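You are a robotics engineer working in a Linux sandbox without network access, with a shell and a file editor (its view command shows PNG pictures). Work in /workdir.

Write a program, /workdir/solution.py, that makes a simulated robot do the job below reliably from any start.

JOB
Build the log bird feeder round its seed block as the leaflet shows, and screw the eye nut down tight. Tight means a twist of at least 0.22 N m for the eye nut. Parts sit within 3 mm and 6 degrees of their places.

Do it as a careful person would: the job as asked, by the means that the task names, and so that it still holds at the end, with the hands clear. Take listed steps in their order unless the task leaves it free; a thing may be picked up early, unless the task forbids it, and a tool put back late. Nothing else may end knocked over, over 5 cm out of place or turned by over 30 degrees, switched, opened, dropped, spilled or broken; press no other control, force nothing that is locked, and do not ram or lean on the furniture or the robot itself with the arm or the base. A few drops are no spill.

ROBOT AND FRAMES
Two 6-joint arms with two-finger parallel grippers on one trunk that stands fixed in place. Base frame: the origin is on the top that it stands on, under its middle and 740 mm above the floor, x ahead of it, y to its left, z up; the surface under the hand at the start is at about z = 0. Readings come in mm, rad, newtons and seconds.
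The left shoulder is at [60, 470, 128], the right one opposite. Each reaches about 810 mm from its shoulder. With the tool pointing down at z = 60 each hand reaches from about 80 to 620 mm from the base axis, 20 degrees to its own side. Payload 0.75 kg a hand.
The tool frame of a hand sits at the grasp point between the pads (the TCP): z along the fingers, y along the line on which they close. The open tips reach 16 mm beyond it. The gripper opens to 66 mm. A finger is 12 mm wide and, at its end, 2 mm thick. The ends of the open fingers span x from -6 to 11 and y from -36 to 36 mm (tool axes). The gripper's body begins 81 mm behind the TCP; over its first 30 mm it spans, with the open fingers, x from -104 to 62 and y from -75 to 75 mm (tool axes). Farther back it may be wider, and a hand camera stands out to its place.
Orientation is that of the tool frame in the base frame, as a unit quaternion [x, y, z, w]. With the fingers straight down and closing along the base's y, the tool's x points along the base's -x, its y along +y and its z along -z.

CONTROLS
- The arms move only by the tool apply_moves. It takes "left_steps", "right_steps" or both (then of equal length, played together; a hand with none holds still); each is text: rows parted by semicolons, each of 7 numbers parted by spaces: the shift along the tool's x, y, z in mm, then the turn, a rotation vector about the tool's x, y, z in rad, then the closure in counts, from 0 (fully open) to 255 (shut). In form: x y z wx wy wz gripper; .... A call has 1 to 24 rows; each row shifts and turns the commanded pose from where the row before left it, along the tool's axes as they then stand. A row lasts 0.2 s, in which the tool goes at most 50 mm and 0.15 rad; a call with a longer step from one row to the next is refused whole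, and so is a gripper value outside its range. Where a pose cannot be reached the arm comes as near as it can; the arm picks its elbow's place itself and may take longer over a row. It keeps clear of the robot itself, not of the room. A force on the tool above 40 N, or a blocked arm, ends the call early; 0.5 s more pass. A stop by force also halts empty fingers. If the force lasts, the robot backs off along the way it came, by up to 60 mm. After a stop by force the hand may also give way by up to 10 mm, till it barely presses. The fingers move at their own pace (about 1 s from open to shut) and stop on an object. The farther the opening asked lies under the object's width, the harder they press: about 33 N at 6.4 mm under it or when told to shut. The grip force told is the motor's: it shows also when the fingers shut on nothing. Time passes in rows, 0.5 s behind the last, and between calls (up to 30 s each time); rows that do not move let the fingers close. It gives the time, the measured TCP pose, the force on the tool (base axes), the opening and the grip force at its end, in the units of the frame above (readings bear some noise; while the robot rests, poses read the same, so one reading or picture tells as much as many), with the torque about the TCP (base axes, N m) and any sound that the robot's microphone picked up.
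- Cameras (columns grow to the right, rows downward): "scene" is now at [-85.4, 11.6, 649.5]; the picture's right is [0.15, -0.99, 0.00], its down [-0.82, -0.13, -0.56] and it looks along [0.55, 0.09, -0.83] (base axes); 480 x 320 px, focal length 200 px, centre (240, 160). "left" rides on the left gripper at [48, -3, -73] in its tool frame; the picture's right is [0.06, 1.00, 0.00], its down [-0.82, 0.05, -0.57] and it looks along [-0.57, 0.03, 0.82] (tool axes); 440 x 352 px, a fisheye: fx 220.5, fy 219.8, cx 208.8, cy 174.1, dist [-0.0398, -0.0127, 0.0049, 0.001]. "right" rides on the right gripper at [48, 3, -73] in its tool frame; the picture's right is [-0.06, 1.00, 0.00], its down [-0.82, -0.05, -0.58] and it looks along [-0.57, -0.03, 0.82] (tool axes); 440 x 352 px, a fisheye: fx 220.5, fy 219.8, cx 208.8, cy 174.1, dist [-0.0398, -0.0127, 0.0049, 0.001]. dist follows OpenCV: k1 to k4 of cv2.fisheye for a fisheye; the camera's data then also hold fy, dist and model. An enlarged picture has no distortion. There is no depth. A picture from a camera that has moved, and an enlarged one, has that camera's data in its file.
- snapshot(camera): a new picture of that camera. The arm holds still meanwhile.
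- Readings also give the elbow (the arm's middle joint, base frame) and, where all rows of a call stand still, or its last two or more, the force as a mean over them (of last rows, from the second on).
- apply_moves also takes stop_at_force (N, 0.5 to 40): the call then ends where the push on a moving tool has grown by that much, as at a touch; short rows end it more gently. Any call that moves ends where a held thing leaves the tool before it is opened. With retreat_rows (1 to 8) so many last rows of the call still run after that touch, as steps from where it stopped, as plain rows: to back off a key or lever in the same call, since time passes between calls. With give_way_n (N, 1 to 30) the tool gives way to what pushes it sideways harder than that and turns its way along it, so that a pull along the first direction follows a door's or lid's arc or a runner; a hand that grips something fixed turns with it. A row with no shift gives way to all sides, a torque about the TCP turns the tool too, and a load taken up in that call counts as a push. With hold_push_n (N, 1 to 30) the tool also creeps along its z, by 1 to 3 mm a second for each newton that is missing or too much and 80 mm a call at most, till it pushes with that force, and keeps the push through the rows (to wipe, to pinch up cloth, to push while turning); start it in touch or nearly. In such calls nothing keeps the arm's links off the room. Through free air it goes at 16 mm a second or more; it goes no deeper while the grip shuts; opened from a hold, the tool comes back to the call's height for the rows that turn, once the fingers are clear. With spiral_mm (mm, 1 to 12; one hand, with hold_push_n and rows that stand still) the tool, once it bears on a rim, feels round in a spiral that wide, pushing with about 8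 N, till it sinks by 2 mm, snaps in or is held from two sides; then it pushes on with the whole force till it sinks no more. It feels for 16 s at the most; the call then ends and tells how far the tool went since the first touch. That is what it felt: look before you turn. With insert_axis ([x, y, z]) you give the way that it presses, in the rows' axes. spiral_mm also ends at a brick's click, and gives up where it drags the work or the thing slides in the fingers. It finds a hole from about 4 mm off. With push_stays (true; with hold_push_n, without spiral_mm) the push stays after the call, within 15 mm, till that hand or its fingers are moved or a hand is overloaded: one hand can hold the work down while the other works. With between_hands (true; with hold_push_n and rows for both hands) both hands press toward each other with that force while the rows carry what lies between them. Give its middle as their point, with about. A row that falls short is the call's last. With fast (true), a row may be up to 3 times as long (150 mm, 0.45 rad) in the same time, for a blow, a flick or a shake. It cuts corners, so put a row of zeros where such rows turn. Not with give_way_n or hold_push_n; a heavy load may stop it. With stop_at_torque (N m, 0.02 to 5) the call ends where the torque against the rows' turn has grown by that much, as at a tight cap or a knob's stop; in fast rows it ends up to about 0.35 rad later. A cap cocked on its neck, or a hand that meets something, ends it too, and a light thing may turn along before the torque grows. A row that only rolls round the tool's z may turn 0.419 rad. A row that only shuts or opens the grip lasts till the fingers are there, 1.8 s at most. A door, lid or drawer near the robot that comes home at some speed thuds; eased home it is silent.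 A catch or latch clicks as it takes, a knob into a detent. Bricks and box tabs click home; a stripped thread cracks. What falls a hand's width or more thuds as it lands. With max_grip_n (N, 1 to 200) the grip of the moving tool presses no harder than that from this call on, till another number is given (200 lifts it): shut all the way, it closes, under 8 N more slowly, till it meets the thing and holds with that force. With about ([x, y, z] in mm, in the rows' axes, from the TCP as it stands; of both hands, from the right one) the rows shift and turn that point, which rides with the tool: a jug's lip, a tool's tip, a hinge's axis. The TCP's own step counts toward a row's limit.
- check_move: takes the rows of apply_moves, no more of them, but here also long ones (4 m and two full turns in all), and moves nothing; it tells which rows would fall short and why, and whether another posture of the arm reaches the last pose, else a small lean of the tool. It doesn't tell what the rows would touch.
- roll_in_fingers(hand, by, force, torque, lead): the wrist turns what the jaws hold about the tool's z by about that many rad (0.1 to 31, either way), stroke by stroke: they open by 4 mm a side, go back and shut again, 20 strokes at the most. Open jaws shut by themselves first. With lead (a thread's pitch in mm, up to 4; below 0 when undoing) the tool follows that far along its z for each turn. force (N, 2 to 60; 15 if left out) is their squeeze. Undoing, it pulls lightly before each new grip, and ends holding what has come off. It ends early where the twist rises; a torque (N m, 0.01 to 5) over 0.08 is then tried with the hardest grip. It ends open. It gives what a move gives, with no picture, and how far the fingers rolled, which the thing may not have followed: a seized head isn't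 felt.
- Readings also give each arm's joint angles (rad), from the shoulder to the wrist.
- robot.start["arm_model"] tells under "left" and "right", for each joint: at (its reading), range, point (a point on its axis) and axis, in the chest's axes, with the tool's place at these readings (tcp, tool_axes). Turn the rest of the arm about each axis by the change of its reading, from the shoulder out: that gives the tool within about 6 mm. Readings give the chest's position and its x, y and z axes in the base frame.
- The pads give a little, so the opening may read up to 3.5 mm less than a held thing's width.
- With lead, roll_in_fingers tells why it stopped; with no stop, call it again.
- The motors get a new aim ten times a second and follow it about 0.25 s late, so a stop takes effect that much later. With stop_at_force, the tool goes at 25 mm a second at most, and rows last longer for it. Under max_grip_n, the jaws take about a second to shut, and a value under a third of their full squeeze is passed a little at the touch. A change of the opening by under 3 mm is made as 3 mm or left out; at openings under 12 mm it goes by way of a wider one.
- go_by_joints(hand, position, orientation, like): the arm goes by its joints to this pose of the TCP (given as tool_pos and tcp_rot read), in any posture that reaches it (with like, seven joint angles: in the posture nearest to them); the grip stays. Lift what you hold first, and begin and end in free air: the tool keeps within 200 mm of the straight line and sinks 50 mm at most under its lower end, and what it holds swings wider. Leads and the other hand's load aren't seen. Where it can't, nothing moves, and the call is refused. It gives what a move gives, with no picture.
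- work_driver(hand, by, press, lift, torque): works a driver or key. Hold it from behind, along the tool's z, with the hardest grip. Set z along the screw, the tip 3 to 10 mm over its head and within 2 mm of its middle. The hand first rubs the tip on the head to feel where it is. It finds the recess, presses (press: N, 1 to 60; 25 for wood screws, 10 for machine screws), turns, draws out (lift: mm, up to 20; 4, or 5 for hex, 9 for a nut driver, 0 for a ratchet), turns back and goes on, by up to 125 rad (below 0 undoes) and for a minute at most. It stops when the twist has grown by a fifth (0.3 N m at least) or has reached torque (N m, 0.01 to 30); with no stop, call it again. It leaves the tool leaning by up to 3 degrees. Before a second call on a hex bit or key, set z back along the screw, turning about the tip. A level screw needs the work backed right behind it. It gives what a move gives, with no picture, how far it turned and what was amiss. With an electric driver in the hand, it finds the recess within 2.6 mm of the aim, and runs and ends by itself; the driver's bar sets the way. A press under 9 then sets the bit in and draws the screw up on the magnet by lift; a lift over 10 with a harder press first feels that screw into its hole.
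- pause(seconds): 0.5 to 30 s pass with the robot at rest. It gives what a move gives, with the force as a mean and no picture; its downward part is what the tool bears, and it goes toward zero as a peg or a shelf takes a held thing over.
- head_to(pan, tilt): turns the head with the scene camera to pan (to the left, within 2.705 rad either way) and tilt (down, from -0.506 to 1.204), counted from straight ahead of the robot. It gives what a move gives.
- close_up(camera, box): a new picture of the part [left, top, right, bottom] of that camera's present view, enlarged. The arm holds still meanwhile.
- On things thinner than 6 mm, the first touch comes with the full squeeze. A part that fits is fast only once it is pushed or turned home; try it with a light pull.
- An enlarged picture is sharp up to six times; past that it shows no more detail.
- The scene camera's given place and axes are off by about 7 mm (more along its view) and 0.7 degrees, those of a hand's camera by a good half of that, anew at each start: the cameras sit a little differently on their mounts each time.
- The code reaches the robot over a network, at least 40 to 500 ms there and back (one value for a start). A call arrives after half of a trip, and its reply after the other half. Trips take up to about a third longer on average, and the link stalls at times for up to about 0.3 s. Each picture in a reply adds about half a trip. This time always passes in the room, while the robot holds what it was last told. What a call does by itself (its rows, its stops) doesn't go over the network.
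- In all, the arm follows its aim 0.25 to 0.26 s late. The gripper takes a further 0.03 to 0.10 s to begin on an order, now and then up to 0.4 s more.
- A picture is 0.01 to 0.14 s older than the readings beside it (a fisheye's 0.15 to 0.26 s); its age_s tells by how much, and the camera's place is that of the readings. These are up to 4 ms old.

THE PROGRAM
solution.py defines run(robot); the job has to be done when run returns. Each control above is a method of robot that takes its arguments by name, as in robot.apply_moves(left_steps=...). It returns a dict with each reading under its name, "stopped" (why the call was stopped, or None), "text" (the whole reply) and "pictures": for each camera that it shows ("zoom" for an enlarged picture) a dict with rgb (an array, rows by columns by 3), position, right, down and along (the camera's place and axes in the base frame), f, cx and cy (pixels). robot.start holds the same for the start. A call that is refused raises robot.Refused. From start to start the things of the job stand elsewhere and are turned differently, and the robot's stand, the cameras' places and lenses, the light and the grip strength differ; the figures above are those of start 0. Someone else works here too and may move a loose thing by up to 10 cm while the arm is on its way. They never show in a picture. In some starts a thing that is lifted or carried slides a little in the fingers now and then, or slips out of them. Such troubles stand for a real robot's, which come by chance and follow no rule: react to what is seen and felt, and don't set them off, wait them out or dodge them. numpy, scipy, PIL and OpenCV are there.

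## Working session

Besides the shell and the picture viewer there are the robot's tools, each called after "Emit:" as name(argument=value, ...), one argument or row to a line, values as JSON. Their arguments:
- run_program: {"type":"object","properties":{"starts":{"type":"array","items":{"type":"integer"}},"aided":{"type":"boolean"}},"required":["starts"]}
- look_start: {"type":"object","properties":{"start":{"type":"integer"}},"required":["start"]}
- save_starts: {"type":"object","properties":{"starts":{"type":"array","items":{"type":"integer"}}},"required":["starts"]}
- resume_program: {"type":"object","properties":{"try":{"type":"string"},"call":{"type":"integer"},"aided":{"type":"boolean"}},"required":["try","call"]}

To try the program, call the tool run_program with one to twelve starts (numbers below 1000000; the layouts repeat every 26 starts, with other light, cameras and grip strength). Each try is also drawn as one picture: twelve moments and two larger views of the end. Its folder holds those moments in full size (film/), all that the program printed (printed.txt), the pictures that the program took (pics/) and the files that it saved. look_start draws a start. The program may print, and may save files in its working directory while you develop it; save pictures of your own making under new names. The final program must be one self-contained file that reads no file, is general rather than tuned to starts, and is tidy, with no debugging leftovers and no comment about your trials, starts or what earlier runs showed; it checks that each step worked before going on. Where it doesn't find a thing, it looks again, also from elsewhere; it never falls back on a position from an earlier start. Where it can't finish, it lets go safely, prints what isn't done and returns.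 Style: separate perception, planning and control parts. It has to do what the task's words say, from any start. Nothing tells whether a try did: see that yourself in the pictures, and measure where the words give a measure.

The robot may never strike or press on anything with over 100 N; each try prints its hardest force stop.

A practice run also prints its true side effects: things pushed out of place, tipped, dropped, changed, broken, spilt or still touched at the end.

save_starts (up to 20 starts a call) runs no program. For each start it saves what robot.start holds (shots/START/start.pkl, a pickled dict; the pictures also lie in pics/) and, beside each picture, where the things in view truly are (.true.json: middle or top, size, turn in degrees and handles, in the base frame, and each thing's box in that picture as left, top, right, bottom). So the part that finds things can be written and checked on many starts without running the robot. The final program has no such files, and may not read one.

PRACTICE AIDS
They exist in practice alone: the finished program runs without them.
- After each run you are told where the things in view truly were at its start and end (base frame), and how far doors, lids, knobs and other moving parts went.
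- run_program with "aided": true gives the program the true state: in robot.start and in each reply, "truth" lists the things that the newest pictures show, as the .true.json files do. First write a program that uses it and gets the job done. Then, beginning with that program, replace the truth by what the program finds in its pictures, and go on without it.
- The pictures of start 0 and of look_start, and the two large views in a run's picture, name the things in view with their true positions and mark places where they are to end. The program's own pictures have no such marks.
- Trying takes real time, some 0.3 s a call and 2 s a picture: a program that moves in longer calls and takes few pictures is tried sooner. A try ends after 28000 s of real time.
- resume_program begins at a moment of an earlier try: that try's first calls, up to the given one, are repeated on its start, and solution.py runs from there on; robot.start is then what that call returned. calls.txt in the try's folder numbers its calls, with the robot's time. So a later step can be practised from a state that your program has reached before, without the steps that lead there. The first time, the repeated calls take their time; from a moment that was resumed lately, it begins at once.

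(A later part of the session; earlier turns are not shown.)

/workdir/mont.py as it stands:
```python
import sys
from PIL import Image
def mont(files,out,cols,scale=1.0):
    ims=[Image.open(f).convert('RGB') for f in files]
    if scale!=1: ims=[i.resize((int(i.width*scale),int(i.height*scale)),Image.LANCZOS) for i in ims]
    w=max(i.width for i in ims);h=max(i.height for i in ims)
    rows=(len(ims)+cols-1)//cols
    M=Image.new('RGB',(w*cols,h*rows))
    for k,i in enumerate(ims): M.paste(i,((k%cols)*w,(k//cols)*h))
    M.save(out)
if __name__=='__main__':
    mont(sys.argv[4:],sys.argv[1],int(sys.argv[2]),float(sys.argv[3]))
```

```bash
cd /workdir && cat src/j_job.py; cat exp/dbg.py exp/e8.py exp/e14.py build.py
```

```text
# ======================================================================================
# The job
# ======================================================================================

HARDEST = 200.0
TIGHT = 0.3


def tool_at(position, lean=0.0, toward=0.0):
    """A tool pose that points down, leaning by so many degrees toward a heading."""
    return shift(*position) @ turn(Z, toward) @ turn(Y, 180 - lean)


class Builder:
    def __init__(self, robot):
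        self.rig, self.world = Rig(robot), World()
        self.eyes = Eyes(self.rig, self.world)
        self.gauges = {arm: TwistGauge() for arm in self.rig.arms}

    def obstacles(self):
        """The parts that no hand holds."""
        return [part for part in self.world.parts if not any(part is arm.held for arm in self.rig.arms)]

    def space(self, arm):
        other = self.rig.other(arm)
        return Space(self.obstacles() + other.bodies + [other.held] * bool(other.held))

    @staticmethod
    def rest_pose(arm):
        return tool_at((300, np.sign(arm.link.shoulder[1]) * 480, 290))

    def begin(self):
        """Raise both hands out of the head camera's view, set up the cameras and find the parts."""
        for arm in self.rig.arms:
            arm.follow((arm.joints - 0.22 * np.eye(6)[1])[None], free=False)
            arm.renew_aim(self.rest_pose(arm))
            self.eyes.calibrate_hand(arm)
        self.eyes.first_survey()
        for arm in self.rig.arms:
            side = np.sign(arm.link.shoulder[1])
            arm.travel(tool_at((400, side * 300, 230), -10, -side * 30), self.space(arm))
            self.eyes.look(arm)

    def park(self, arm):
        if apart(arm.hand.pose, self.rest_pose(arm))[0] > 40:
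            arm.travel(self.rest_pose(arm), self.space(arm))

    def approach(self, arm, station, **sights):
        """Go to a station near things; where the hand's place there is in doubt, look from farther back first."""
        for back in (130.0, 70.0):
            doubt = arm.drift.doubt(arm.drift.posture(station))
            if np.sqrt(np.trace(doubt[:3, :3])) > back / 14:
                stops = [station @ shift(z=-back), shift(z=back / 2) @ station @ shift(z=-back / 2), shift(z=back) @ station]
                costs = stance_costs(arm.link, np.array([stops]), arm.opening, self.space(arm))
                if np.isfinite(costs.min()):
                    arm.travel(stops[np.argmin(costs)], self.space(arm))
                    self.eyes.look(arm, **sights)
        arm.travel(station, self.space(arm))

    def close_on(self, grip, helper=None, sink=0.0, force=None):
        """Bring the fingers round a part, guided by the hand's camera, and close them."""
        arm, part, tool = grip.arm, grip.part, grip.tool
        arm.spread(grip.width + (10 if helper else 12))
        self.approach(arm, part.pose @ tool @ shift(z=-BACK_OFF), helper=helper)
        for _ in range(3):
            close = (part.position, 45.0) if part.kind in (COLLAR, NUT) else None
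            fit = self.eyes.look(arm, part, close=close, helper=helper)
            if fit.shares.get(part, (0, 0))[0] < 0.45:
                raise Trouble(f'the {part.kind.name} is not where it was')
            station = part.pose @ tool @ shift(z=-BACK_OFF)
            distance, angle = apart(station, arm.hand.pose)
            if distance < 4 and angle < 3:
                break
            arm.glide(station)
        arm.glide(part.pose @ tool @ shift(z=-14), within=2.0)
        arm.glide(part.pose @ tool, within=1.3)
        if sink:
            arm.glide(shift(z=-sink) @ part.pose @ tool, pace=4.0, free=False)
        arm.squeeze(force or part.kind.squeeze)
        if abs(arm.opening + 1.5 - grip.width) > 4:
            raise Trouble(f'the fingers have not closed on the {part.kind.name}')
        part.attach(arm.hand)
        arm.held, arm.width = part, grip.width

    def take(self, grip):
        self.park(self.rig.other(grip.arm))
        self.close_on(grip, sink=3.0 * (grip.part.kind is COLLAR))
        grip.arm.glide(shift(z=25) @ grip.arm.hand.pose)

    def pinch(self, grip):
        """Lift the collar by its cone, which slides out of a firm grip; a light one holds it, if not every time."""
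        arm, collar = grip.arm, grip.part
        for _ in range(12):
            self.close_on(grip, sink=4.0, force=4.0)
            stood = collar.pose
            try:
                arm.glide(shift(z=13) @ arm.hand.pose, pace=3.0, free=False)
                if arm.opening > 24:
                    return
                arm.glide(stood @ inverse(collar.local), pace=3.0, free=False)
            except Slip:
                pass
            collar.parent, collar.local, arm.held = None, stood, None
        raise Trouble('the collar slides out of the fingers')

    def perch(self, collar):
        """Set the collar on a rail that is narrower than it, so that the fingers can reach past its rim."""
        plan = plan_perch(self.rig.arms, collar, rail_spots(self.world), Space(self.obstacles()))
        if plan is None:
            raise Trouble('there is no way to take the collar to a rail')
        grip, goal = plan
        print('perch', grip.cost, P6(grip.part.pose @ grip.tool), P6(goal))
        arm = grip.arm
        self.park(self.rig.other(arm))
        self.pinch(grip)
        rails = self.world.of(PARTS_TRAY, RACK)
        arm.travel(shift(z=10) @ goal, self.space(arm), pace=12.0)
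        rail = min(rails, key=lambda part: apart(part.pose, goal)[0])
        goal = inverse(rail.pose) @ goal
        self.eyes.look(arm, rail)
        arm.glide(rail.pose @ goal, pace=4.0, within=1.5)
        arm.glide(shift(z=-4) @ rail.pose @ goal, pace=3.0, free=False)
        arm.spread(grip.width + 12)
        collar.parent, collar.local, arm.held = None, pose((*collar.position[:2], DIM['rail_top'])), None
        arm.glide(arm.hand.pose @ shift(z=-BACK_OFF))

    def hand_over(self, giver, place, grip):
        """Hold the part at this place in the air, and have the other hand take it."""
        giver.travel(place @ inverse(giver.held.local), self.space(giver))
        self.eyes.look(giver)
        self.close_on(grip._replace(part=giver.held), giver)
        giver.spread(giver.width + 10)
        giver.held = None
        giver.glide(giver.hand.pose @ shift(z=-BACK_OFF))
        self.park(giver)

    def hover(self, arm, seat, height):
        return shift(z=height) @ self.world.floor.pose @ seat @ inverse(arm.held.local)

    def misfit(self, arm, seat, marks):
        """How far the marks of the held part are from their places."""
        return carry(arm.held.pose, marks) - carry(self.world.floor.pose @ seat, marks)

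    def align(self, arm, seat, height, marks, within, **sights):
        """Look and correct, till the marks of the held part are within so many mm of straight above their places."""
        for _ in range(5):
            self.eyes.look(arm, **sights)
            error = self.misfit(arm, seat, marks)
            print('    align', np.round(error, 1).tolist())
            if np.linalg.norm(error[:, :2], axis=1).max() < within and np.abs(error[:, 2] - height).max() < 2.0:
                return
            arm.settle(self.hover(arm, seat, height), 0.7 * within, carry(arm.held.local, marks))

    def release(self, arm, seat):
        part = arm.held
        arm.spread(arm.width + 7)
        part.parent, part.local, arm.held = self.world.floor, seat, None
        arm.glide(arm.hand.pose @ shift(z=-BACK_OFF))
        fit = self.eyes.look(arm, part)
        print('    seated', np.round(fit.shares.get(part, 0), 2), offset(part.local, seat) * [1, 1, 1, 57, 57, 57])
        part.local = seat

    def lay(self, arm, seat):
        """Lay the held log or gable into the notches."""
        self.approach(arm, self.hover(arm, seat, 25))
        self.eyes.look(arm)
        arm.glide(self.hover(arm, seat, 8))
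        self.align(arm, seat, 8, [(-45, 0, 0), (45, 0, 0)], 1.2)
        arm.glide(self.hover(arm, seat, 0), pace=3.0, free=False)
        self.release(arm, seat)

    def enter(self, arm, seat, depth):
        """Set the held part's hole on the tip of the rod, and lower it by about so much."""
        kind = arm.held.kind
        top, mouth = entry_height(kind, seat), [kind.mouth * Z]
        rod = carry(self.world.floor.pose, DIM['rod_top'] * Z)
        small = kind in (COLLAR, NUT)
        self.approach(arm, self.hover(arm, seat, top + 15))
        self.eyes.look(arm, head=(rod - 90 * Z, 150))
        sights = dict(head=(rod - 20 * Z, 110), close=(rod, 40.0) if small else None)
        for _ in range(6):
            arm.glide(self.hover(arm, seat, top + 3))
            self.align(arm, seat, top + 3, mouth, 0.7, **sights)
            arm.glide(self.hover(arm, seat, top - depth - 3), pace=3.0, free=False)
            self.eyes.look(arm, **sights)
            error = self.misfit(arm, seat, mouth)[0]
            print('    enter', error - top * Z)
            if error[2] < top - depth / 2 and np.linalg.norm(error[:2]) < 2.2:
                return
        raise Trouble(f'the {kind.name} does not go over the rod')

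    def thread(self, arm, seat):
        """Lower the held part down the rod onto its seat."""
        self.enter(arm, seat, 6.0)
        top, drop = entry_height(arm.held.kind, seat), arm.held.kind.drop
        for height in np.linspace(top, 12, int(top / 50) + 1)[1:]:
            arm.glide(self.hover(arm, seat, height), pace=10.0, free=False)
            self.eyes.look(arm)
        arm.glide(self.hover(arm, seat, drop), pace=4.0, free=False)
        self.release(arm, seat)

    def start_nut(self, arm, seat):
        """Set the nut on the rod and give it its first turn."""
        nut = arm.held
        self.enter(arm, seat, 2.0)
        arm.trace([self.hover(arm, seat @ turn(Z, -angle), -5) for angle in range(0, 76, 3)], free=False)
        self.leave_nut(arm, DIM['rod_top'] - 2)

    def leave_nut(self, arm, height):
        nut, floor = arm.held, self.world.floor
        arm.spread(arm.width + 15)
        angle = heading((inverse(floor.pose) @ nut.pose)[:3, 0])
        nut.parent, nut.local, arm.held = floor, shift(z=height) @ turn(Z, angle), None
        arm.glide(arm.hand.pose @ shift(z=-BACK_OFF))

    def stroke(self, nut):
        """Turn the nut on by one hand's stroke, bearing down so that the feeder stays; tell whether it is tight."""
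        plan = plan_stroke(self.rig.arms, nut, Space([part for part in self.world.parts if part is not nut]))
        if plan is None:
            raise Trouble('no hand reaches the eye nut')
        grip, span = plan
        arm, gauge = grip.arm, self.gauges[grip.arm]
        self.park(self.rig.other(arm))
        self.close_on(grip, force=HARDEST)
        start, axis, height = arm.hand.pose, pose(nut.position), (inverse(self.world.floor.pose) @ nut.pose)[2, 3]
        angle, twists = 0.0, [0.0, 0.0]
        while angle < span and min(twists[-2:]) < TIGHT:
            loaded = twists[-1] > TIGHT / 2
            step = (span - angle) / np.ceil((span - angle) / (12 if loaded else 26))
            arm.bear_down(30.0 if loaded else 20.0)
            arc = [axis @ turn(Z, -angle - part) @ inverse(axis) @ start for part in np.linspace(0, step, 8)[1:]]
            arm.trace(arc, pace=30.0, free=False)
            angle = round(angle + step, 3)
            twists.append(gauge.twist(arm.hand.pose, arm.torque))
        arm.bear_down(0.0)
        print('stroke', arm.side, span, round(height, 1), np.round(twists[2:], 2).tolist())
        self.leave_nut(arm, height - angle / 360)
        return min(twists[-2:]) >= TIGHT

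    def screw(self):
        """Run the nut down the rod till it is tight on the collar."""
        nut = self.world.of(NUT)[0]
        for _ in range(60):
            if self.stroke(nut):
                return
        raise Trouble('the eye nut does not get tight')

    def bring(self, kind, seats):
        """Take a part of this kind to one of the seats, the harder one first."""
        floor = self.world.floor
        for collar in self.world.loose(kind) if kind is COLLAR else ():
            if collar.pose[2, 2] > 0 and collar.position[2] < DIM['rail_top'] - 3:
                self.perch(collar)
        planner = max((Planner(self.rig.arms, self.obstacles(), kind, floor.pose @ seat) for seat in seats), key=lambda p: p.hardness)
        seat = inverse(floor.pose) @ planner.seat
        grip = planner.taking(self.world.loose(kind))
        if grip is None:
            raise Trouble(f'there is no way to take a {kind.name} to its seat')
        print(kind.name, 'cost %.1f' % grip.cost, grip.arm.side, P6(grip.part.pose), P6(grip.part.pose @ grip.tool))
        self.take(grip)
        arm = grip.arm
        planner = Planner(self.rig.arms, self.obstacles(), kind, floor.pose @ seat)
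        cost, place = planner.seating(arm, grip.tool[None], [grip.width])
        if cost[0] > planner.HAND_OVER + planner.hardness:
            meeting = planner.meeting(arm, inverse(arm.held.local)[None], np.array([arm.width]), np.zeros(1))
            if meeting and meeting[2].cost < cost[0]:
                grip = meeting[2]
                print('  hand-over', P6(meeting[1]))
                self.hand_over(arm, *meeting[1:])
                arm = grip.arm
                cost, place = planner.seating(arm, grip.tool[None], [grip.width])
        if not np.isfinite(cost[0]):
            raise Trouble(f'the {kind.name} cannot be seated as it is held')
        index = int(np.argmin([apart(each, seat)[0] for each in seats]))
        seat = inverse(planner.seat) @ place[0]
        seat = seats[index] @ seat
        (self.start_nut if kind is NUT else self.lay if kind.mouth is None else self.thread)(arm, seat)
        return index
import pickle,time,traceback
np.set_printoptions(precision=1,suppress=True,linewidth=220)
def P6(p): return np.r_[p[:3,3],Rotation.from_matrix(p[:3,:3]).as_euler('ZYX',degrees=True)]
def overlay(view,bodies,blockers=(),S=2):
    im=cv2.resize(view.rgb[:,:,::-1].clip(0,255).astype(np.uint8),None,fx=S,fy=S,interpolation=cv2.INTER_CUBIC)
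    tr=Trace(view,list(bodies),[*bodies,*[b for b in blockers if b not in bodies]])
    if len(tr.local):
        tr.scan(3);e,m=tr.match(tr.points(),1.2)
        for p,a,s,mm in zip(tr.pixels,tr.across,tr.span,m):
            t=a[::-1]*(1,-1)*s*0.25
            cv2.line(im,tuple((((p-t+.5)*S-.5)*16).astype(int)),tuple((((p+t+.5)*S-.5)*16).astype(int)),(255,255,0) if mm>0.4 else (255,0,255),1,cv2.LINE_AA,4)
    return im
DBG=dict(n=0,calls=0,t=0,t0=time.time())
_look=Eyes.look
def look(self,arm,*a,**k):
    DBG['n']+=1;n=DBG['n'];_run=Fit.run;last=[]
    def run(f,s):
        _run(f,s)
        if not last:
            for i,(v,B,bl) in enumerate(f.sights):
                if B: cv2.imwrite(f'L{n:03d}_{i}.jpg',overlay(v,B+(arm.tips if v.parent is arm.camera else []),bl,1.5),[cv2.IMWRITE_JPEG_QUALITY,88])
        last.append(f);return f
    Fit.run=run;before=arm.drift.hand(arm.joints);held=arm.held and arm.held.local;fl=self.world.floor.pose
    try: fit=_look(self,arm,*a,**k)
    finally:
        Fit.run=_run
        tg=a[0] if a else arm.held;f=last[0] if last else None
        print(f"  L{n} c{DBG['calls']} {arm.side[0]} share %.2f"%getattr(f,'share',0),'%.2f'%f.shares[tg][0] if hasattr(f,'shares') and tg in f.shares else '','hand',offset(arm.hand.pose,before)*[1,1,1,57,57,57],
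              *(['held',offset(arm.held.local,held)*[1,1,1,57,57,57]] if held is not None else []),'floor',(offset(self.world.floor.pose,fl)*[1,1,1,57,57,57])[[0,1,5]])
    return fit
Eyes.look=look
_call=Rig.call
def call(self,c,**k):
    r=_call(self,c,**k);DBG['calls']+=1;DBG['t']=r.get('t',DBG['t']);DBG['last']=r
    if r['stopped'] or any(w in r['text'].lower() for w in ('sound','short','thud','click','crack')): print('  !!',DBG['calls'],c,r['stopped'],'|',' / '.join(l for l in r['text'].split('\n') if not l.startswith(('left_','right_','t:','chest','head p')))[:300])
    return r
Rig.call=call
_squeeze=Arm.squeeze
def squeeze(self,f):
    _squeeze(self,f);print('  grip',self.side,self.opening,DBG['last'][self.side+'_finger_force'])
Arm.squeeze=squeeze
def show(B):
    print(' | '.join(p.kind.name[:4]+str(P6(p.pose).round(0).astype(int).tolist()).replace(', ',',') for p in B.world.parts))
_send=Arm.send;JL=[]
def send(self,aims,**k):
    q0=self.joints;r=_send(self,aims,**k)
    JL.append((self.side,q0,self.plain.postures(np.array(aims))[0],self.joints,DBG['calls'],self.held is not None));pickle.dump(JL,open('joints.pkl','wb'));return r
Arm.send=send
_follow=Arm.follow;FL={}
def follow(self,p,*a,**k):
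    try: return _follow(self,p,*a,**k)
    finally: FL[DBG['calls']]=p[-1];pickle.dump(FL,open('goals.pkl','wb'))
Arm.follow=follow
import io,zlib,base64
def _names():
    d={}
    for k,v in list(globals().items()):
        if isinstance(v,(type,Kind,Shape)) and getattr(v,'__module__',__name__)==__name__: d[k]=v
        if isinstance(v,Kind): d[k+'.shape']=v.shape
    for s in (-1,1): d[f'TIPS{s}']=TIPS[s];d[f'ROOTS{s}']=ROOTS[s]
    return d
def checkpoint(B,extra=None):
    ids={id(v):k for k,v in _names().items()};ids[id(B.rig.robot)]='robot'
    for b in [*B.world.parts,*B.rig.bodies()]:
        if b.stamp is not None: ids[id(b.stamp)]='none'
    for a in ('rgb','smooth','colour'):
        if getattr(B.eyes.wide,a) is not None: ids[id(getattr(B.eyes.wide,a))]='none'
    class P(pickle.Pickler):
        def persistent_id(s,o): return ids.get(id(o))
    f=io.BytesIO();P(f).dump((B,extra,{k:DBG[k] for k in ('n','calls','t')}));open('cp_%d.bin'%DBG['calls'],'wb').write(zlib.compress(f.getvalue()))
    print('CP',DBG['calls'],'t',round(DBG['t']),'real',round(time.time()-DBG['t0']))
def restore(robot,blob=None):
    names=_names();names['robot']=robot;names['none']=None
    class U(pickle.Unpickler):
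        def persistent_load(s,k): return names[k]
    B,extra,d=U(io.BytesIO(zlib.decompress(blob or base64.b64decode(CHECKPOINT)))).load();DBG.update(d)
    return B,extra
def run(robot):
    if 'CHECKPOINT' in globals(): B,todo=restore(robot);todo=[(KINDS[k],s) for k,s in todo]
    else: B=Builder(robot);todo=None
    try:
        if todo is None: B.begin();show(B);todo=assembly()
        while todo:
            kind,seats=todo[0]
            checkpoint(B,[(KINDS.index(k),s) for k,s in todo])
            seats.pop(B.bring(kind,seats))
            if not seats: todo.pop(0)
        checkpoint(B,[])
    except Exception: traceback.print_exc(file=__import__('sys').stdout)
    for a in B.rig.arms: print(a.side,a.play.state.T.ravel()*1000,a.drift.state[:12]*np.r_[[1000]*6,1,1,1,1000,1000,1000])
def truth(B):
    r=B.rig.call('snapshot',camera='scene');T={t['name']:t for t in r.get('truth',[])}
    return T
def run(robot):
    B,_=restore(robot);w=B.world;B.gauges={a:TwistGauge() for a in B.rig.arms}
    try:
        nut,floor=w.of(NUT)[0],w.floor
        for k in range(40):
            done=B.stroke(nut)
            T=truth(B);t=T.get('eye nut',{});f=T.get('feeder floor',{})
            print('S',DBG['calls'],'rel',round(wrapped(t['yaw']-f['yaw'],180),1),'mine',round(wrapped(heading(nut.local[:3,0]),180)),t.get('foot_top_z'),'floor',f.get('centre'),f.get('yaw'))
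            if done: break
    except Exception: traceback.print_exc(file=__import__('sys').stdout)
    print('x'*1500)
"""build.py [test files | checkpoint.bin]: concatenate src (and test files that override run) into solution.py"""
import glob,sys,base64
src=''.join(open(f).read() for f in sorted(glob.glob('/workdir/src/*.py')))
for f in sys.argv[1:]: src+='\n\n'+(open(f).read() if f.endswith('.py') else 'CHECKPOINT=%r\n'%base64.b64encode(open(f,'rb').read()))
open('/workdir/solution.py','w').write(src.rstrip()+'\n')
compile(src,'solution.py','exec')
```

```bash
cd /workdir && cat dev.py layouts.py t21.py t14.py; ls; ls runs | tail -30; cat exp/fix.py exp/e11.py
```

```text
"""development loader: exec the src modules into one namespace"""
import glob,os,json,pickle,sys,time
_src=''.join(open(f).read() for f in sorted(glob.glob('/workdir/src/*.py')))
open('/tmp/all_src.py','w').write(_src)
exec(compile(_src,'/tmp/all_src.py','exec'))
np.set_printoptions(precision=2,suppress=True,linewidth=220)
def load_pic(path):
    d=json.load(open(path.replace('.png','.json')))
    d={k:(np.array(v) if isinstance(v,list) else v) for k,v in d.items()}
    d['rgb']=cv2.imread(path)[:,:,::-1].copy()
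    return d
def grid(ims,cols,out='/workdir/m.png'):
    h=max(i.shape[0] for i in ims);w=max(i.shape[1] for i in ims)
    M=np.zeros((h*((len(ims)+cols-1)//cols),w*cols,3),np.uint8)
    for k,i in enumerate(ims): M[k//cols*h:k//cols*h+i.shape[0],k%cols*w:k%cols*w+i.shape[1]]=i
    cv2.imwrite(out,M)
def overlay(view,bodies,blockers=(),S=2,crop=None):
    im=cv2.resize(view.rgb[:,:,::-1].clip(0,255).astype(np.uint8),None,fx=S,fy=S,interpolation=cv2.INTER_CUBIC)
    tr=Trace(view,list(bodies),[*bodies,*[b for b in blockers if b not in bodies]])
    if len(tr.local):
        tr.scan(3)
        e,m=tr.match(tr.points(),1.2)
        for p,a,s,mm in zip(tr.pixels,tr.across,tr.span,m):
            t=a[::-1]*(1,-1)*s*0.25
            c=(255,255,0) if mm>0.4 else (255,0,255)
            cv2.line(im,tuple((((p-t+.5)*S-.5)*16).astype(int)),tuple((((p+t+.5)*S-.5)*16).astype(int)),c,1,cv2.LINE_AA,4)
    if crop is not None: im=im[int(crop[1]*S):int(crop[3]*S),int(crop[0]*S):int(crop[2]*S)]
    return im
def P6(p): return np.r_[p[:3,3],Rotation.from_matrix(p[:3,:3]).as_euler('ZYX',degrees=True)]
"""approximate true worlds of the 26 layouts, for offline planner tests"""
from dev import *
def truth(s):
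    T={}
    for c in ['scene','left','right']:
        for t in json.load(open(f'/workdir/shots/{s}/pics/000_{c}.true.json'))['things']: T[(t['name'],tuple(t['centre']))]=t
    return list(T.values())
NAMED={'feeder floor':FLOOR,'notched log':LOG,'gable':GABLE,'seed block':SEED_BLOCK,'feeder roof':ROOF,'copper collar':COLLAR,'eye nut':NUT}
def from_truth(t):
    k=NAMED[t['name']];s=k.shape
    R=turn(Z,t['yaw']+(90 if k is ROOF else 0))@turn(X,0 if k is ROOF else t['tilt'])
    return Part(k,shift(*t['centre'])@R@shift(*(-(s.low+s.high)/2)))
def layout(s):
    B=[from_truth(t) for t in truth(s) if t['name'] in NAMED]
    logs=[b for b in B if b.kind is LOG and b.position[2]>20]
    c=(np.min([b.position for b in logs],0)+np.max([b.position for b in logs],0))/2;yaw=wrapped(heading(logs[0].pose[:3,0])-90,180)
    B.append(Part(RACK,shift(c[0],c[1])@turn(Z,yaw)))
    g=min([b for b in B if b.kind is GABLE],key=lambda b:b.position[1])
    B.append(Part(PARTS_TRAY,shift(*g.position[:2])@turn(Z,wrapped(heading(g.pose[:3,0]),180))@shift(45,132)))
    B.append(Part(LEAFLET,shift(285,0)))
    return B
_st=pickle.load(open('/workdir/shots/1/start.pkl','rb'))
LINK={h:Linkage(_st['arm_model'][h],_st['chest position']) for h in ('left','right')}
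"""offline: plan the whole build for layouts"""
from layouts import *
class FakeArm:
    def __init__(s,side): s.side=side;s.link=LINK[side]
    def bodies_at(s,hand,opening): return gripper_bodies(Body(hand),opening)+limb_bodies(s.link,s.link.postures(hand)[0])
arms=[FakeArm('left'),FakeArm('right')]
def d(t): return 'h%4.0f p%3.0f c%d'%(heading(t[:3,2]),tilt_of(-t[:3,2]),t[2,0]>0)
for s in map(int,sys.argv[1:]):
    B=layout(s);floor=[b for b in B if b.kind is FLOOR][0];done=[]
    tray=[b for b in B if b.kind is PARTS_TRAY][0]
    if not [b for b in B if b.kind is NUT]: B.append(Part(NUT,tray.pose@shift(88,60,10.7)@turn(Z,s*67)@NUT.rests[1]))
    print('layout',s,P6(floor.pose)[[0,1,3]])
    for kind,seats in assembly():
        t0=time.time()
        seats=list(seats)
        while seats:
            P=[Planner(arms,B,kind,floor.pose@seat) for seat in seats];k=int(np.argmax([p.hardness for p in P]));P=P[k];seat=seats.pop(k)
            parts=[b for b in B if b.kind is kind and b not in done]
            if not parts: print('   none',kind.name);continue
            g=P.taking(parts)
            if g is None: print('   FAIL',kind.name,P.hardness);g=Grip(0,None,parts[0],0,0)
            else:
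                c,place=P.seating(g.arm,g.tool[None],[g.width]);txt=''
                if c[0]>P.HAND_OVER+P.hardness:
                    P2=Planner(arms,[b for b in B if b is not g.part],kind,floor.pose@seat)
                    m=P2.meeting(g.arm,g.tool[None],np.array([g.width]),np.zeros(1))
                    if m and m[2].cost<c[0]:
                        c,place=P.seating(m[2].arm,m[2].tool[None],[m[2].width])
                        txt=f'HAND-OVER {m[1][:3,3].round()} {d(m[1]@g.tool)} | {d(m[1]@m[2].tool)} -> {d(place[0]@m[2].tool)}'
                print(f'   {kind.name[:6]:6} cost {g.cost:4.1f} seat {c[0]:4.1f} {g.arm.side[0]} {g.part.position.round()} {d(g.part.pose@g.tool)} ->',txt or d(place[0]@g.tool),'%.0fs'%(time.time()-t0),flush=True)
            g.part.pose=floor.pose@seat;done.append(g.part);t0=time.time()
    r=plan_strokes(arms,floor.pose,Space([b for b in B if b.kind is not NUT]))
    print('   strokes',r and (r[0].side,d(floor.pose@turn(Z,r[2])@r[1])))
from dev import *
def pano(s):
    p,Zs=pickle.load(open(f'runs/012_start{s}/data.pkl','rb'))
    rgb=np.vstack([np.hstack([Zs[3*j+i]['rgb'] for i in range(3)]) for j in range(2)])
    return dict(Zs[0],rgb=rgb)
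if __name__=='__main__':
    grid([pano(s)['rgb'][:,:,::-1] for s in (28,33)],1)
build.py
dev.py
dimfit.py
exp
found.pkl
groups.pkl
groups2.pkl
groups3.pkl
kin.py
layouts.py
m.png
m0.png
m1.png
m2.png
mont.py
pics
recs.pkl
runs
shots
solution.py
src
start0
summ.py
t1.py
t10.py
t11.py
t12.py
t13.py
t14.py
t15.py
t16.py
t17.py
t18.py
t19.py
t2.py
t20.py
t21.py
t22.py
t23.py
t24.py
t3.py
t4.py
t5.py
t6.py
t7.py
t8.py
t9.py
013_start1
014_start1
015_start1
015_start28
016_start1
017_start1
018_start1
019_start1
020_start1
021_start1
021_start12
021_start21
021_start9
022_start12
023_start12
024_start12
025_start12
026_start1
027_start1
028_start1
029_start1
030_start1
031_start1
032_start1
033_start1
034_start1
035_start1
036_start1
037_start1
038_start1
def fix_old(B):
    w=B.world
    for kind,seats in assembly():
        for p in w.of(kind):
            if p.parent is w.floor:
                d=[np.linalg.norm(s[:3,3]-p.local[:3,3]) for s in seats]
                if min(d)<5: p.local=p.local.copy();p.local[2,3]=seats[0][2,3]
    for t in w.of(PARTS_TRAY):
        if abs(heading(t.pose[:3,0]))>90: t.pose=t.pose@turn(Z,180)
    for c in w.loose(COLLAR): c.pose=shift(*c.position[:2],10.7)
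def run(robot):
    B,todo=restore(robot);fix_old(B)
    try:
        for kind,seats in assembly()[-2:]:
            if B.world.lacks(kind):
                for a in B.rig.arms: B.park(a)
                B.eyes.survey();show(B)
            B.bring(kind,seats);checkpoint(B)
    except Exception: traceback.print_exc(file=__import__('sys').stdout)
```

```bash
cd /workdir && ls runs/021_start9 | head -20; grep -v '^  L' runs/021_start9/printed.txt | cut -c1-200 | head -120
```

```text
L001_0.jpg
L002_0.jpg
L003_0.jpg
L004_0.jpg
L005_0.jpg
L006_0.jpg
L006_1.jpg
L007_0.jpg
L007_1.jpg
L008_0.jpg
L008_1.jpg
L009_0.jpg
L010_0.jpg
L011_0.jpg
L012_0.jpg
L013_0.jpg
L014_0.jpg
L015_0.jpg
L016_0.jpg
L017_0.jpg
log [480,-316,0,180,0,0] | floo[441,-60,0,-89,0,0] | leaf[297,-10,0,4,0,0] | gabl[426,113,22,-3,0,0] | gabl[428,158,22,-3,0,0] | roof[433,331,79,13,0,-1] | seed[557,126,48,153,0,0] | log[569,-241,26,-
CP 30 t 59 real 89
seed block cost 0.6 left [557.3 126.1  48.5 153.3   0.4  -0.1] [ 553.1  132.3   62.7  -57.   -48.3 -179.5]
  grip left 51.9 10.7
    align [[0.5, -0.1, 192.7]]
    enter [ 0.1  0.4 -8.8]
    seated [  0.7 328.9] [-0.4 -0.3  1.1  0.3 -1.8  0. ]
CP 66 t 140 real 182
log cost 4.3 right [ 569.4 -240.7   25.7  -90.4    0.1    1.7] [ 570.8 -267.1   36.2  -97.    38.6  169.3]
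  grip right 20.7 17.0
    align [[0.5, -0.2, 9.1], [0.5, 0.3, 9.1]]
    seated [  0.8 353.3] [-0.   0.8  0.2 -0.1  0.1  0.2]
CP 88 t 193 real 236
log cost 6.4 right [ 392.9 -239.3   25.4  -90.8   -0.4    1.1] [ 391.9 -300.9   37.2  -90.2   24.6 -178.8]
  grip right 21.0 17.8
    align [[-0.8, -2.8, 3.5], [-0.8, -2.4, 4.4]]
    align [[-0.5, -0.1, 5.5], [-0.5, -0.5, 6.9]]
    align [[-0.1, 0.1, 6.1], [-0.1, 0.3, 7.8]]
    seated [  0.8 297.2] [-0.6  0.1 -0.9  0.1 -0.8  0.1]
CP 117 t 247 real 303
log cost 2.8 right [ 525.6 -240.5   25.4  -90.7   -0.3    1.8] [ 526.3 -271.1   33.    84.3  -31.4 -170.4]
  grip right 20.7 17.8
    align [[-0.4, -0.4, 6.9], [-0.6, -0.4, 6.9]]
    seated [  0.7 424.7] [ 0.3  0.4 -0.4 -1.1  0.4  0. ]
CP 135 t 284 real 343
log cost 3.0 right [ 391.8 -391.8   25.5   89.4    0.3    0.1] [ 390.2 -422.4   33.1   95.5  -31.2  168.5]
  grip right 20.7 18.0
    align [[0.5, -1.3, 8.3], [0.4, -1.3, 8.4]]
    align [[-0.0, 0.1, 7.5], [-0.1, 0.1, 7.6]]
    seated [  0.9 455.9] [ 0.4  0.8 -0.   0.3  0.6  0.2]
CP 157 t 323 real 389
log cost 3.5 right [ 481.7 -240.1   25.2  -90.9   -0.5    2.4] [ 482.3 -269.7   34.    85.6  -24.3 -171.7]
  grip right 20.7 18.3
    align [[0.4, 2.1, 8.7], [0.4, 1.8, 8.3]]
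    align [[-0.6, -0.2, 7.2], [-0.6, -0.4, 7.7]]
    seated [  0.9 451.6] [-0.4 -0.2  0.6  0.2 -0.1 -0.2]
CP 182 t 375 real 448
log cost 4.1 right [ 436.  -392.4   25.3  -90.3    0.     0.7] [ 436.1 -354.8   33.9  -90.6  -25.  -179.2]
  grip right 21.1 18.1
    align [[-0.7, -0.3, 6.8], [-0.7, 0.1, 5.6]]
    align [[0.4, 0.3, 6.3], [0.4, 0.3, 6.2]]
    seated [  0.8 408.3] [-0.5  0.1  1.2 -0.4  0.8  0.2]
CP 201 t 412 real 497
log cost 2.3 right [ 480.6 -392.7   25.3  -90.8   -0.3    2.2] [ 482.3 -364.7   34.8  -88.7  -15.2  171.9]
  grip right 20.7 16.9
    align [[-0.1, -0.1, 7.8], [-0.1, -0.1, 7.9]]
    seated [  0.7 446.3] [-0.5  0.4 -0.2  0.4  0.5 -0.2]
CP 220 t 456 real 551
log cost 2.3 right [ 568.3 -393.4   25.6  -90.8   -0.3    2.1] [ 569.1 -423.    34.2   85.6  -24.5 -171.3]
  grip right 20.7 17.9
    align [[-0.9, -1.3, 7.2], [-1.2, -1.3, 7.1]]
    align [[0.1, -0.4, 8.1], [0.2, -0.4, 8.0]]
    seated [  0.6 451.9] [ 0.4  1.1 -0.2 -1.   0.3  0.1]
CP 240 t 494 real 601
log cost 1.4 right [ 437.1 -239.8   25.   -90.6   -0.3    0.4] [ 436.8 -268.1   31.    89.6  -24.7  179.6]
  grip right 20.6 17.2
    align [[-1.2, 0.3, 4.6], [-1.2, 0.4, 4.9]]
    align [[-1.0, 0.4, 6.6], [-1.0, 0.1, 7.2]]
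    seated [  0.8 433.8] [-0.8  1.1  1.5 -0.3 -1.4  0.1]
CP 261 t 539 real 662
log cost 1.7 right [ 524.7 -393.2   25.1  -90.9   -0.5    1.7] [ 524.1 -421.5   31.2   89.9  -24.5  178.2]
  grip right 20.9 17.8
    align [[-0.2, 0.9, 9.3], [-0.2, 1.2, 9.2]]
    align [[-0.8, 1.0, 7.6], [-0.8, 0.6, 7.8]]
    align [[-0.4, 0.5, 8.1], [-0.4, 0.8, 8.3]]
    seated [  0.8 463.1] [ 0.2 -0.1 -0.8  0.8  0.1 -0.4]
CP 287 t 596 real 734
gable cost 1.0 left [428.5 157.8  21.7  -2.9  -0.2  -0.1] [409.7 158.7  51.1  -2.9 -24.2 179.9]
  grip left 11.1 20.4
    align [[1.2, 1.2, 7.2], [1.4, 1.2, 6.9]]
    align [[-0.5, -0.4, 8.7], [-0.1, -0.4, 8.5]]
    seated [  0.9 808.6] [ 0.8  1.2  0.7 -0.3  0.4 -0.3]
CP 313 t 656 real 801
gable cost 3.6 left [426.4 113.3  21.7  -2.9  -0.3  -0.3] [ 410.7  114.3   53.1  177.4   42.3 -179.5]
  grip left 11.1 19.4
    align [[0.7, -1.8, 6.9], [0.5, -1.8, 6.6]]
    align [[-1.1, -0.8, 7.4], [-1.3, -0.7, 8.2]]
    align [[-1.2, 0.4, 9.6], [-0.4, 0.4, 9.2]]
    align [[0.3, -0.2, 8.3], [0.2, -0.2, 8.6]]
    seated [  0.8 566.2] [ 0.3  0.8  1.6  0.4 -0.4  0.4]
CP 344 t 709 real 870
roof cost 7.1 left [433.  331.3  79.2  13.1  -0.3  -0.9] [401.4 323.9  75.1  13.8 -36.3 178.9]
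  grip left 21.3 31.2
  hand-over [408.6 134.7 182.6 -50.5   0.   43.9]
  grip right 21.4 30.4
    align [[-1.2, 0.8, 42.2]]
    align [[0.2, 0.6, 46.4]]
    enter [-1.7  1.1 -5.6]
    seated [  0.9 903.7] [ 0.3  0.6  2.4 -0.2  0.4 -0.1]
CP 395 t 808 real 1005
collar cost 7.6 left [ 594.6  342.8   10.6 -128.6   -0.9   -0.3] [583.9 342.7  25.6   1.9 -39.2 179.4]
  grip left 22.1 7.9
  !! 409 apply_moves stopped in row 4 (left hand): the held thing left the tool; the commanded pose is now the measured one | left joints allow a turn about the tool's z of: [1.047, -5.061] / stopped 
Traceback (most recent call last):
  File "solution.py", line 2137, in run
    seats.pop(B.bring(kind,seats))
              ~~~~~~~^^^^^^^^^^^^
  File "solution.py", line 2029, in bring
    self.take(grip)
    ~~~~~~~~~^^^^^^
  File "solution.py", line 1933, in take
    grip.arm.glide(shift(z=25) @ grip.arm.hand.pose)
    ~~~~~~~~~~~~~~^^^^^^^^^^^^^^^^^^^^^^^^^^^^^^^^^^
  File "solution.py", line 1649, in glide
    reply = self.trace(line(self.hand.pose, goal)[1:], pace, **options)
  File "solution.py", line 1645, in trace
    return self.follow(np.array([self.drift.posture(p) for p in poses]), pace, **options)
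           ~~~~~~~~~~~^^^^^^^^^^^^^^^^^^^^^^^^^^^^^^^^^^^^^^^^^^^^^^^^^^^^^^^^^^^^^^^^^^^
  File "solution.py", line 2100, in follow
    try: return _follow(self,p,*a,**k)
                ~~~~~~~^^^^^^^^^^^^^^^
  File "solution.py", line 1635, in follow
    raise Trouble(f"the {self.side} arm was stopped: {reply['stopped']}")
<run_path>.Trouble: the left arm was stopped: stopped in row 4 (left hand): the held thing left the tool; the commanded pose is now the measured one
left [  2.9 -18.4  -1.5 -15.2  -1.4  17.3   3.4  12.6   6.9   2.3   3.1   2.5] [-10.   -6.   -3.9  46.2  -4.3  39.2  21.6   0.3  -3.1  -4.6   5.7   1. ]
right [ 3.5  4.1 -7.5 -3.6 -1.3  7.2  1.2 14.7  7.   2.6  2.9  3.4] [-14.2   6.2   6.3  27.3  10.7   4.4  21.7  -4.2   0.7   0.3  -9.7  -2.3]
```

```bash
cd /workdir && for s in 1 12 21; do echo == $s; grep seated runs/021_start$s/printed.txt | cut -c1-100; done; ls runs/021_start12 | grep -v -E '^(L[0-9]|cp_)'; ls -la runs/021_start12/cp_* | head -3; ls runs/021_start12/pics | head; du -sh runs; df -h /workdir | tail -1
```

```text
== 1
    seated [  0.8 294.6] [ 0.1 -1.   1.6  0.6 -0.1  0.1]
    seated [  0.8 354.4] [-0.5  0.2 -0.1 -0.3  0.   0. ]
    seated [  0.8 450.8] [ 0.7  0.1 -0.3  0.3  0.9 -0.2]
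    seated [  0.8 474.2] [ 0.1  0.2 -0.1 -0.7  0.3 -0.4]
    seated [  0.7 447.6] [-0.2  1.1 -0.1  0.4  0.5  0.2]
    seated [  0.9 436.4] [ 0.5 -0.1  0.7 -0.1 -0.7 -0.1]
    seated [  0.8 443.3] [-0.3  0.5 -0.6  1.2  1.  -0.4]
    seated [  0.8 483.5] [-0.3 -0.3  0.6 -1.1  0.6 -0.4]
    seated [  0.8 456. ] [ 0.1  0.8  0.1 -0.2  0.6 -0.2]
    seated [  0.8 469.6] [-0.3 -0.4  1.4  0.4  0.5  0. ]
    seated [  0.8 496.3] [ 0.7 -2.   1.5  0.7 -0.6  0.3]
    seated [  0.8 762.4] [-0.1 -0.   0.9 -0.   0.   0.1]
    seated [  0.9 757.7] [ 0.5  0.2  0.3 -0.4  0.3 -0.2]
    seated [  0.8 840.7] [ 0.4 -0.5  2.1  0.5  0.3 -0.1]
== 12
    seated [  0.7 387.6] [-0.3  0.1  1.1  1.1  0.3  0.2]
    seated [  0.8 422.6] [ 0.4 -0.2 -0.   0.1 -0.7 -0.2]
    seated [  0.7 409.6] [ 0.3 -2.4  0.6  0.1  0.8 -0. ]
    seated [  0.7 446.6] [ 0.2  0.4  1.1  0.1  0.1 -0.1]
    seated [  0.7 421.7] [ 0.2  0.5  0.3 -0.3  0.4  0. ]
    seated [  0.6 461.3] [ 0.3  0.3  0.5 -0.2 -0.3 -0.1]
    seated [  0.8 420.8] [-1.  -0.1  0.5  0.3 -0.5  0.2]
    seated [  0.7 455.4] [ 0.6  0.1  1.2  0.3  0.7 -0. ]
    seated [  0.7 437.9] [-0.2  0.2 -0.1 -0.6 -0.1 -0.3]
    seated [  0.5 469.9] [ 0.  -0.3  3.4 -1.  -2.5 -0.7]
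    seated [  0.8 456.5] [ 0.1 -0.8  0.2  0.2  0.   0.7]
    seated [  0.5 500.1] [-1.   0.8  3.5 -7.8 -0.4  0.8]
    seated [  0.9 782.9] [-0.  -0.7  2.   0.1  0.6  0.1]
    seated [  0.9 913.4] [-0.1  0.1  4.9  0.2 -0.1  0.1]
== 21
calls.txt
film
film.png
goals.pkl
joints.pkl
pics
printed.txt
solution.py
-rw-r--r-- 1 agent agent 31720 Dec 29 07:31 runs/021_start12/cp_101.bin
-rw-r--r-- 1 agent agent 31662 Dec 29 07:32 runs/021_start12/cp_138.bin
-rw-r--r-- 1 agent agent 31632 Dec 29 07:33 runs/021_start12/cp_160.bin
000_left.json
000_left.png
000_right.json
000_right.png
000_scene.json
000_scene.png
003_left.json
003_left.png
006_zoom.json
006_zoom.png
898M	runs
/dev/vda        252G  3.1G   79G   4% /
```

```bash
cd /workdir && ls runs/038_start1 | grep -v -E '^(L[0-9]|cp_)'; ls runs/038_start1/film; head -c 600 runs/038_start1/calls.txt; ls runs/021_start12/film
```

```text
calls.txt
film
film.png
goals.pkl
joints.pkl
pics
printed.txt
solution.py
00_927s.png
01_1009s.png
02_1127s.png
03_1209s.png
04_1331s.png
05_1412s.png
06_1532s.png
07_1616s.png
08_1743s.png
09_1823s.png
10_1948s.png
11_1992s.png
1 2.1 s apply_moves
2 3.8 s go_by_joints
3 4.0 s snapshot
4 5.7 s apply_moves
5 6.0 s close_up
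6 7.9 s apply_moves
7 8.2 s close_up
8 9.7 s apply_moves
9 10.0 s close_up
10 12.6 s apply_moves
11 14.5 s go_by_joints
12 14.8 s snapshot
13 16.7 s apply_moves
14 17.0 s close_up
15 19.6 s apply_moves
16 19.8 s close_up
17 21.5 s apply_moves
18 21.8 s close_up
19 23.4 s head_to
20 23.7 s snapshot
21 24.1 s close_up
22 24.5 s close_up
23 24.9 s close_up
24 25.3 s close_up
25 25.7 s close_up
26 26.1 s close_up
27 46.3 s apply_moves
28 46.5 s snapshot
29 50.3 s apply_moves
30 50.6 s snapshot
31 55.5 s 00_0s.png
01_20s.png
02_80s.png
03_101s.png
04_138s.png
05_198s.png
06_253s.png
07_353s.png
08_448s.png
09_558s.png
10_767s.png
11_816s.png
```

```bash
cd /workdir && grep -n -B22 -A3 '3.4 -1.  -2.5' runs/021_start12/printed.txt | cut -c1-190; grep -n -B12 -A3 '3.5 -7.8' runs/021_start12/printed.txt | cut -c1-190
```

```text
107-  L56 c256 r share 0.84 0.94 hand [ 0.2 -0.   0.3 -0.  -0.   0. ] floor [0. 0. 0.]
108-  grip right 20.7 17.5
109-  L57 c265 r share 0.58 0.54 hand [ 0.3 -0.3 -0.5  0.1  0.4  0.1] held [-0.2 -1.3 -0.3  0.1 -1.7 -0.3] floor [ 0.6 -1.2  0. ]
110-  L58 c267 r share 0.55 0.61 hand [ 0.3 -0.3  0.1 -0.1  0.1 -0. ] held [ 0.2 -0.2 -1.3  0.2  1.  -0.2] floor [-0.4  0.4 -0.1]
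111-    align [[-1.2, -0.7, 9.4], [-0.6, -0.7, 8.1]]
112-  L59 c270 r share 0.60 0.64 hand [-0.1 -0.1 -0.1 -0.   0.  -0. ] held [-0.1  0.  -0.1  0.1  0.1  0.1] floor [ 0.6 -0.2 -0.1]
113-    align [[-0.7, 0.8, 8.5], [-0.7, 0.8, 8.1]]
114-  L60 c274 r share 0.60 0.68 hand [ 0.3  0.1 -0.3  0.  -0.  -0. ] floor [0.1 0.  0.2]
115-    seated [  0.7 437.9] [-0.2  0.2 -0.1 -0.6 -0.1 -0.3]
116-CP 274 t 484 real 617
117-log cost 6.4 right [ 614.7 -339.8   25.6  -90.3    0.1    1.7] [ 614.4 -355.1   33.6   89.7   -0.1  178.3]
118-  L61 c277 r share 0.89 0.95 hand [ 0.4  0.   0.3 -0.  -0.1 -0. ] floor [0. 0. 0.]
119-  grip right 20.4 17.5
120-  hand-over [ 389.3 -167.1  207.3 -128.6   45.9  -29.4]
121-  L62 c283 r share 0.72 0.73 hand [ 0.2 -0.1 -0.6  0.1 -0.  -0.1] held [ 0.3 -1.1 -0.8  0.2  0.   0.1] floor [-0.4  1.2  0.1]
122-  L63 c288 l share 0.71 0.71 hand [-0.2 -0.8 -0.8  0.2  0.1 -0.1] floor [-0.1  0.2  0. ]
123-  L64 c291 l share 0.71 0.74 hand [-0.4 -0.4  0.1  0.   0.  -0. ] floor [0.7 0.  0.1]
124-  grip left 20.7 17.5
125-  L65 c301 l share 0.62 0.70 hand [-0.5  0.8  2.2 -1.  -0.4 -0.5] held [ 1.1 -0.2  0.1 -0.4  0.1  0.3] floor [-0.  -0.6 -0.3]
126-  L66 c303 l share 0.62 0.68 hand [ 0.4  0.9 -1.4 -0.1 -0.1 -0.2] held [ 0.2  0.  -0.2 -0.3  0.1  0.1] floor [-0.1  0.3 -0. ]
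127-    align [[0.7, -0.2, 7.9], [0.7, -0.6, 7.6]]
128-  L67 c307 l share 0.60 0.52 hand [-0.2  0.  -0.3  0.1  0.  -0.1] floor [ 0.5  0.1 -0.1]
129:    seated [  0.5 469.9] [ 0.  -0.3  3.4 -1.  -2.5 -0.7]
130-CP 307 t 553 real 713
131-log cost 1.4 right [ 616.8 -187.1   24.8  -93.8   -2.7    1. ] [ 614.8 -215.1   32.    86.7  -22.3  178.9]
132-  L68 c311 r share 0.75 0.89 hand [-0.   0.2  0.2  0.1  0.  -0. ] floor [-0.  -0.2 -0. ]
139-    seated [  0.8 456.5] [ 0.1 -0.8  0.2  0.2  0.   0.7]
140-CP 327 t 596 real 765
141-gable cost 1.5 left [481.3 204.7  21.7 170.9   0.3   0.1] [460.5 208.1  47.7  -9.  -48.3 179.8]
142-  L73 c333 l share 0.83 0.92 hand [-0.7  0.9 -0.8 -0.  -0.2 -0.2] floor [-3.4  0.8  0.2]
143-  L74 c335 l share 0.82 0.87 hand [ 0.1  0.4 -0.1  0.  -0.1 -0. ] floor [-0.7 -0.  -0.1]
144-  grip left 11.1 18.9
145-  L75 c343 l share 0.55 0.86 hand [ 0.1 -2.2 -0.4 -0.6  0.2 -0.4] held [ 0.1  1.   0.7 -0.2 -0.1 -0.1] floor [ 0.9 -3.2  0.8]
146-  L76 c345 l share 0.53 0.83 hand [ 0.4 -0.2  0.3 -0.1  0.  -0. ] held [-0.1  0.1  0.  -0.1 -0.2 -0. ] floor [ 0.4 -0.4 -0.1]
147-    align [[-1.0, -0.4, 5.3], [-1.4, -0.4, 5.6]]
148-  L77 c348 l share 0.55 0.85 hand [ 0.3 -0.2 -0.2 -0.   0.   0. ] held [ 0.1  0.  -0.  -0.   0.1 -0. ] floor [-0.  -0.2 -0. ]
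149-    align [[0.7, -0.1, 8.0], [0.6, -0.1, 8.0]]
150-  L78 c352 l share 0.44 0.51 hand [ 0.3  0.5  0.3  0.  -0.1 -0.1] floor [ 0.2 -0.1 -0. ]
151:    seated [  0.5 500.1] [-1.   0.8  3.5 -7.8 -0.4  0.8]
152-CP 352 t 649 real 834
153-gable cost 0.7 left [474.2 160.7  21.9  -9.1  -0.2  -0.2] [466.3 162.1  52.2  -8.9 -36.2 179.7]
154-  L79 c357 l share 0.76 0.94 hand [-1.4 -0.3  0.1  0.1 -0.1  0.1] floor [-0.6  2.9 -0.1]
```

```bash
cd /workdir && R=runs/021_start12; python3 mont.py m.png 2 1.0 $R/L066_0.jpg $R/L067_0.jpg $R/L077_0.jpg $R/L078_0.jpg; python3 -c "
import cv2;print(cv2.imread('/workdir/m.png').shape)"
```

```text
(1056, 1320, 3)
```

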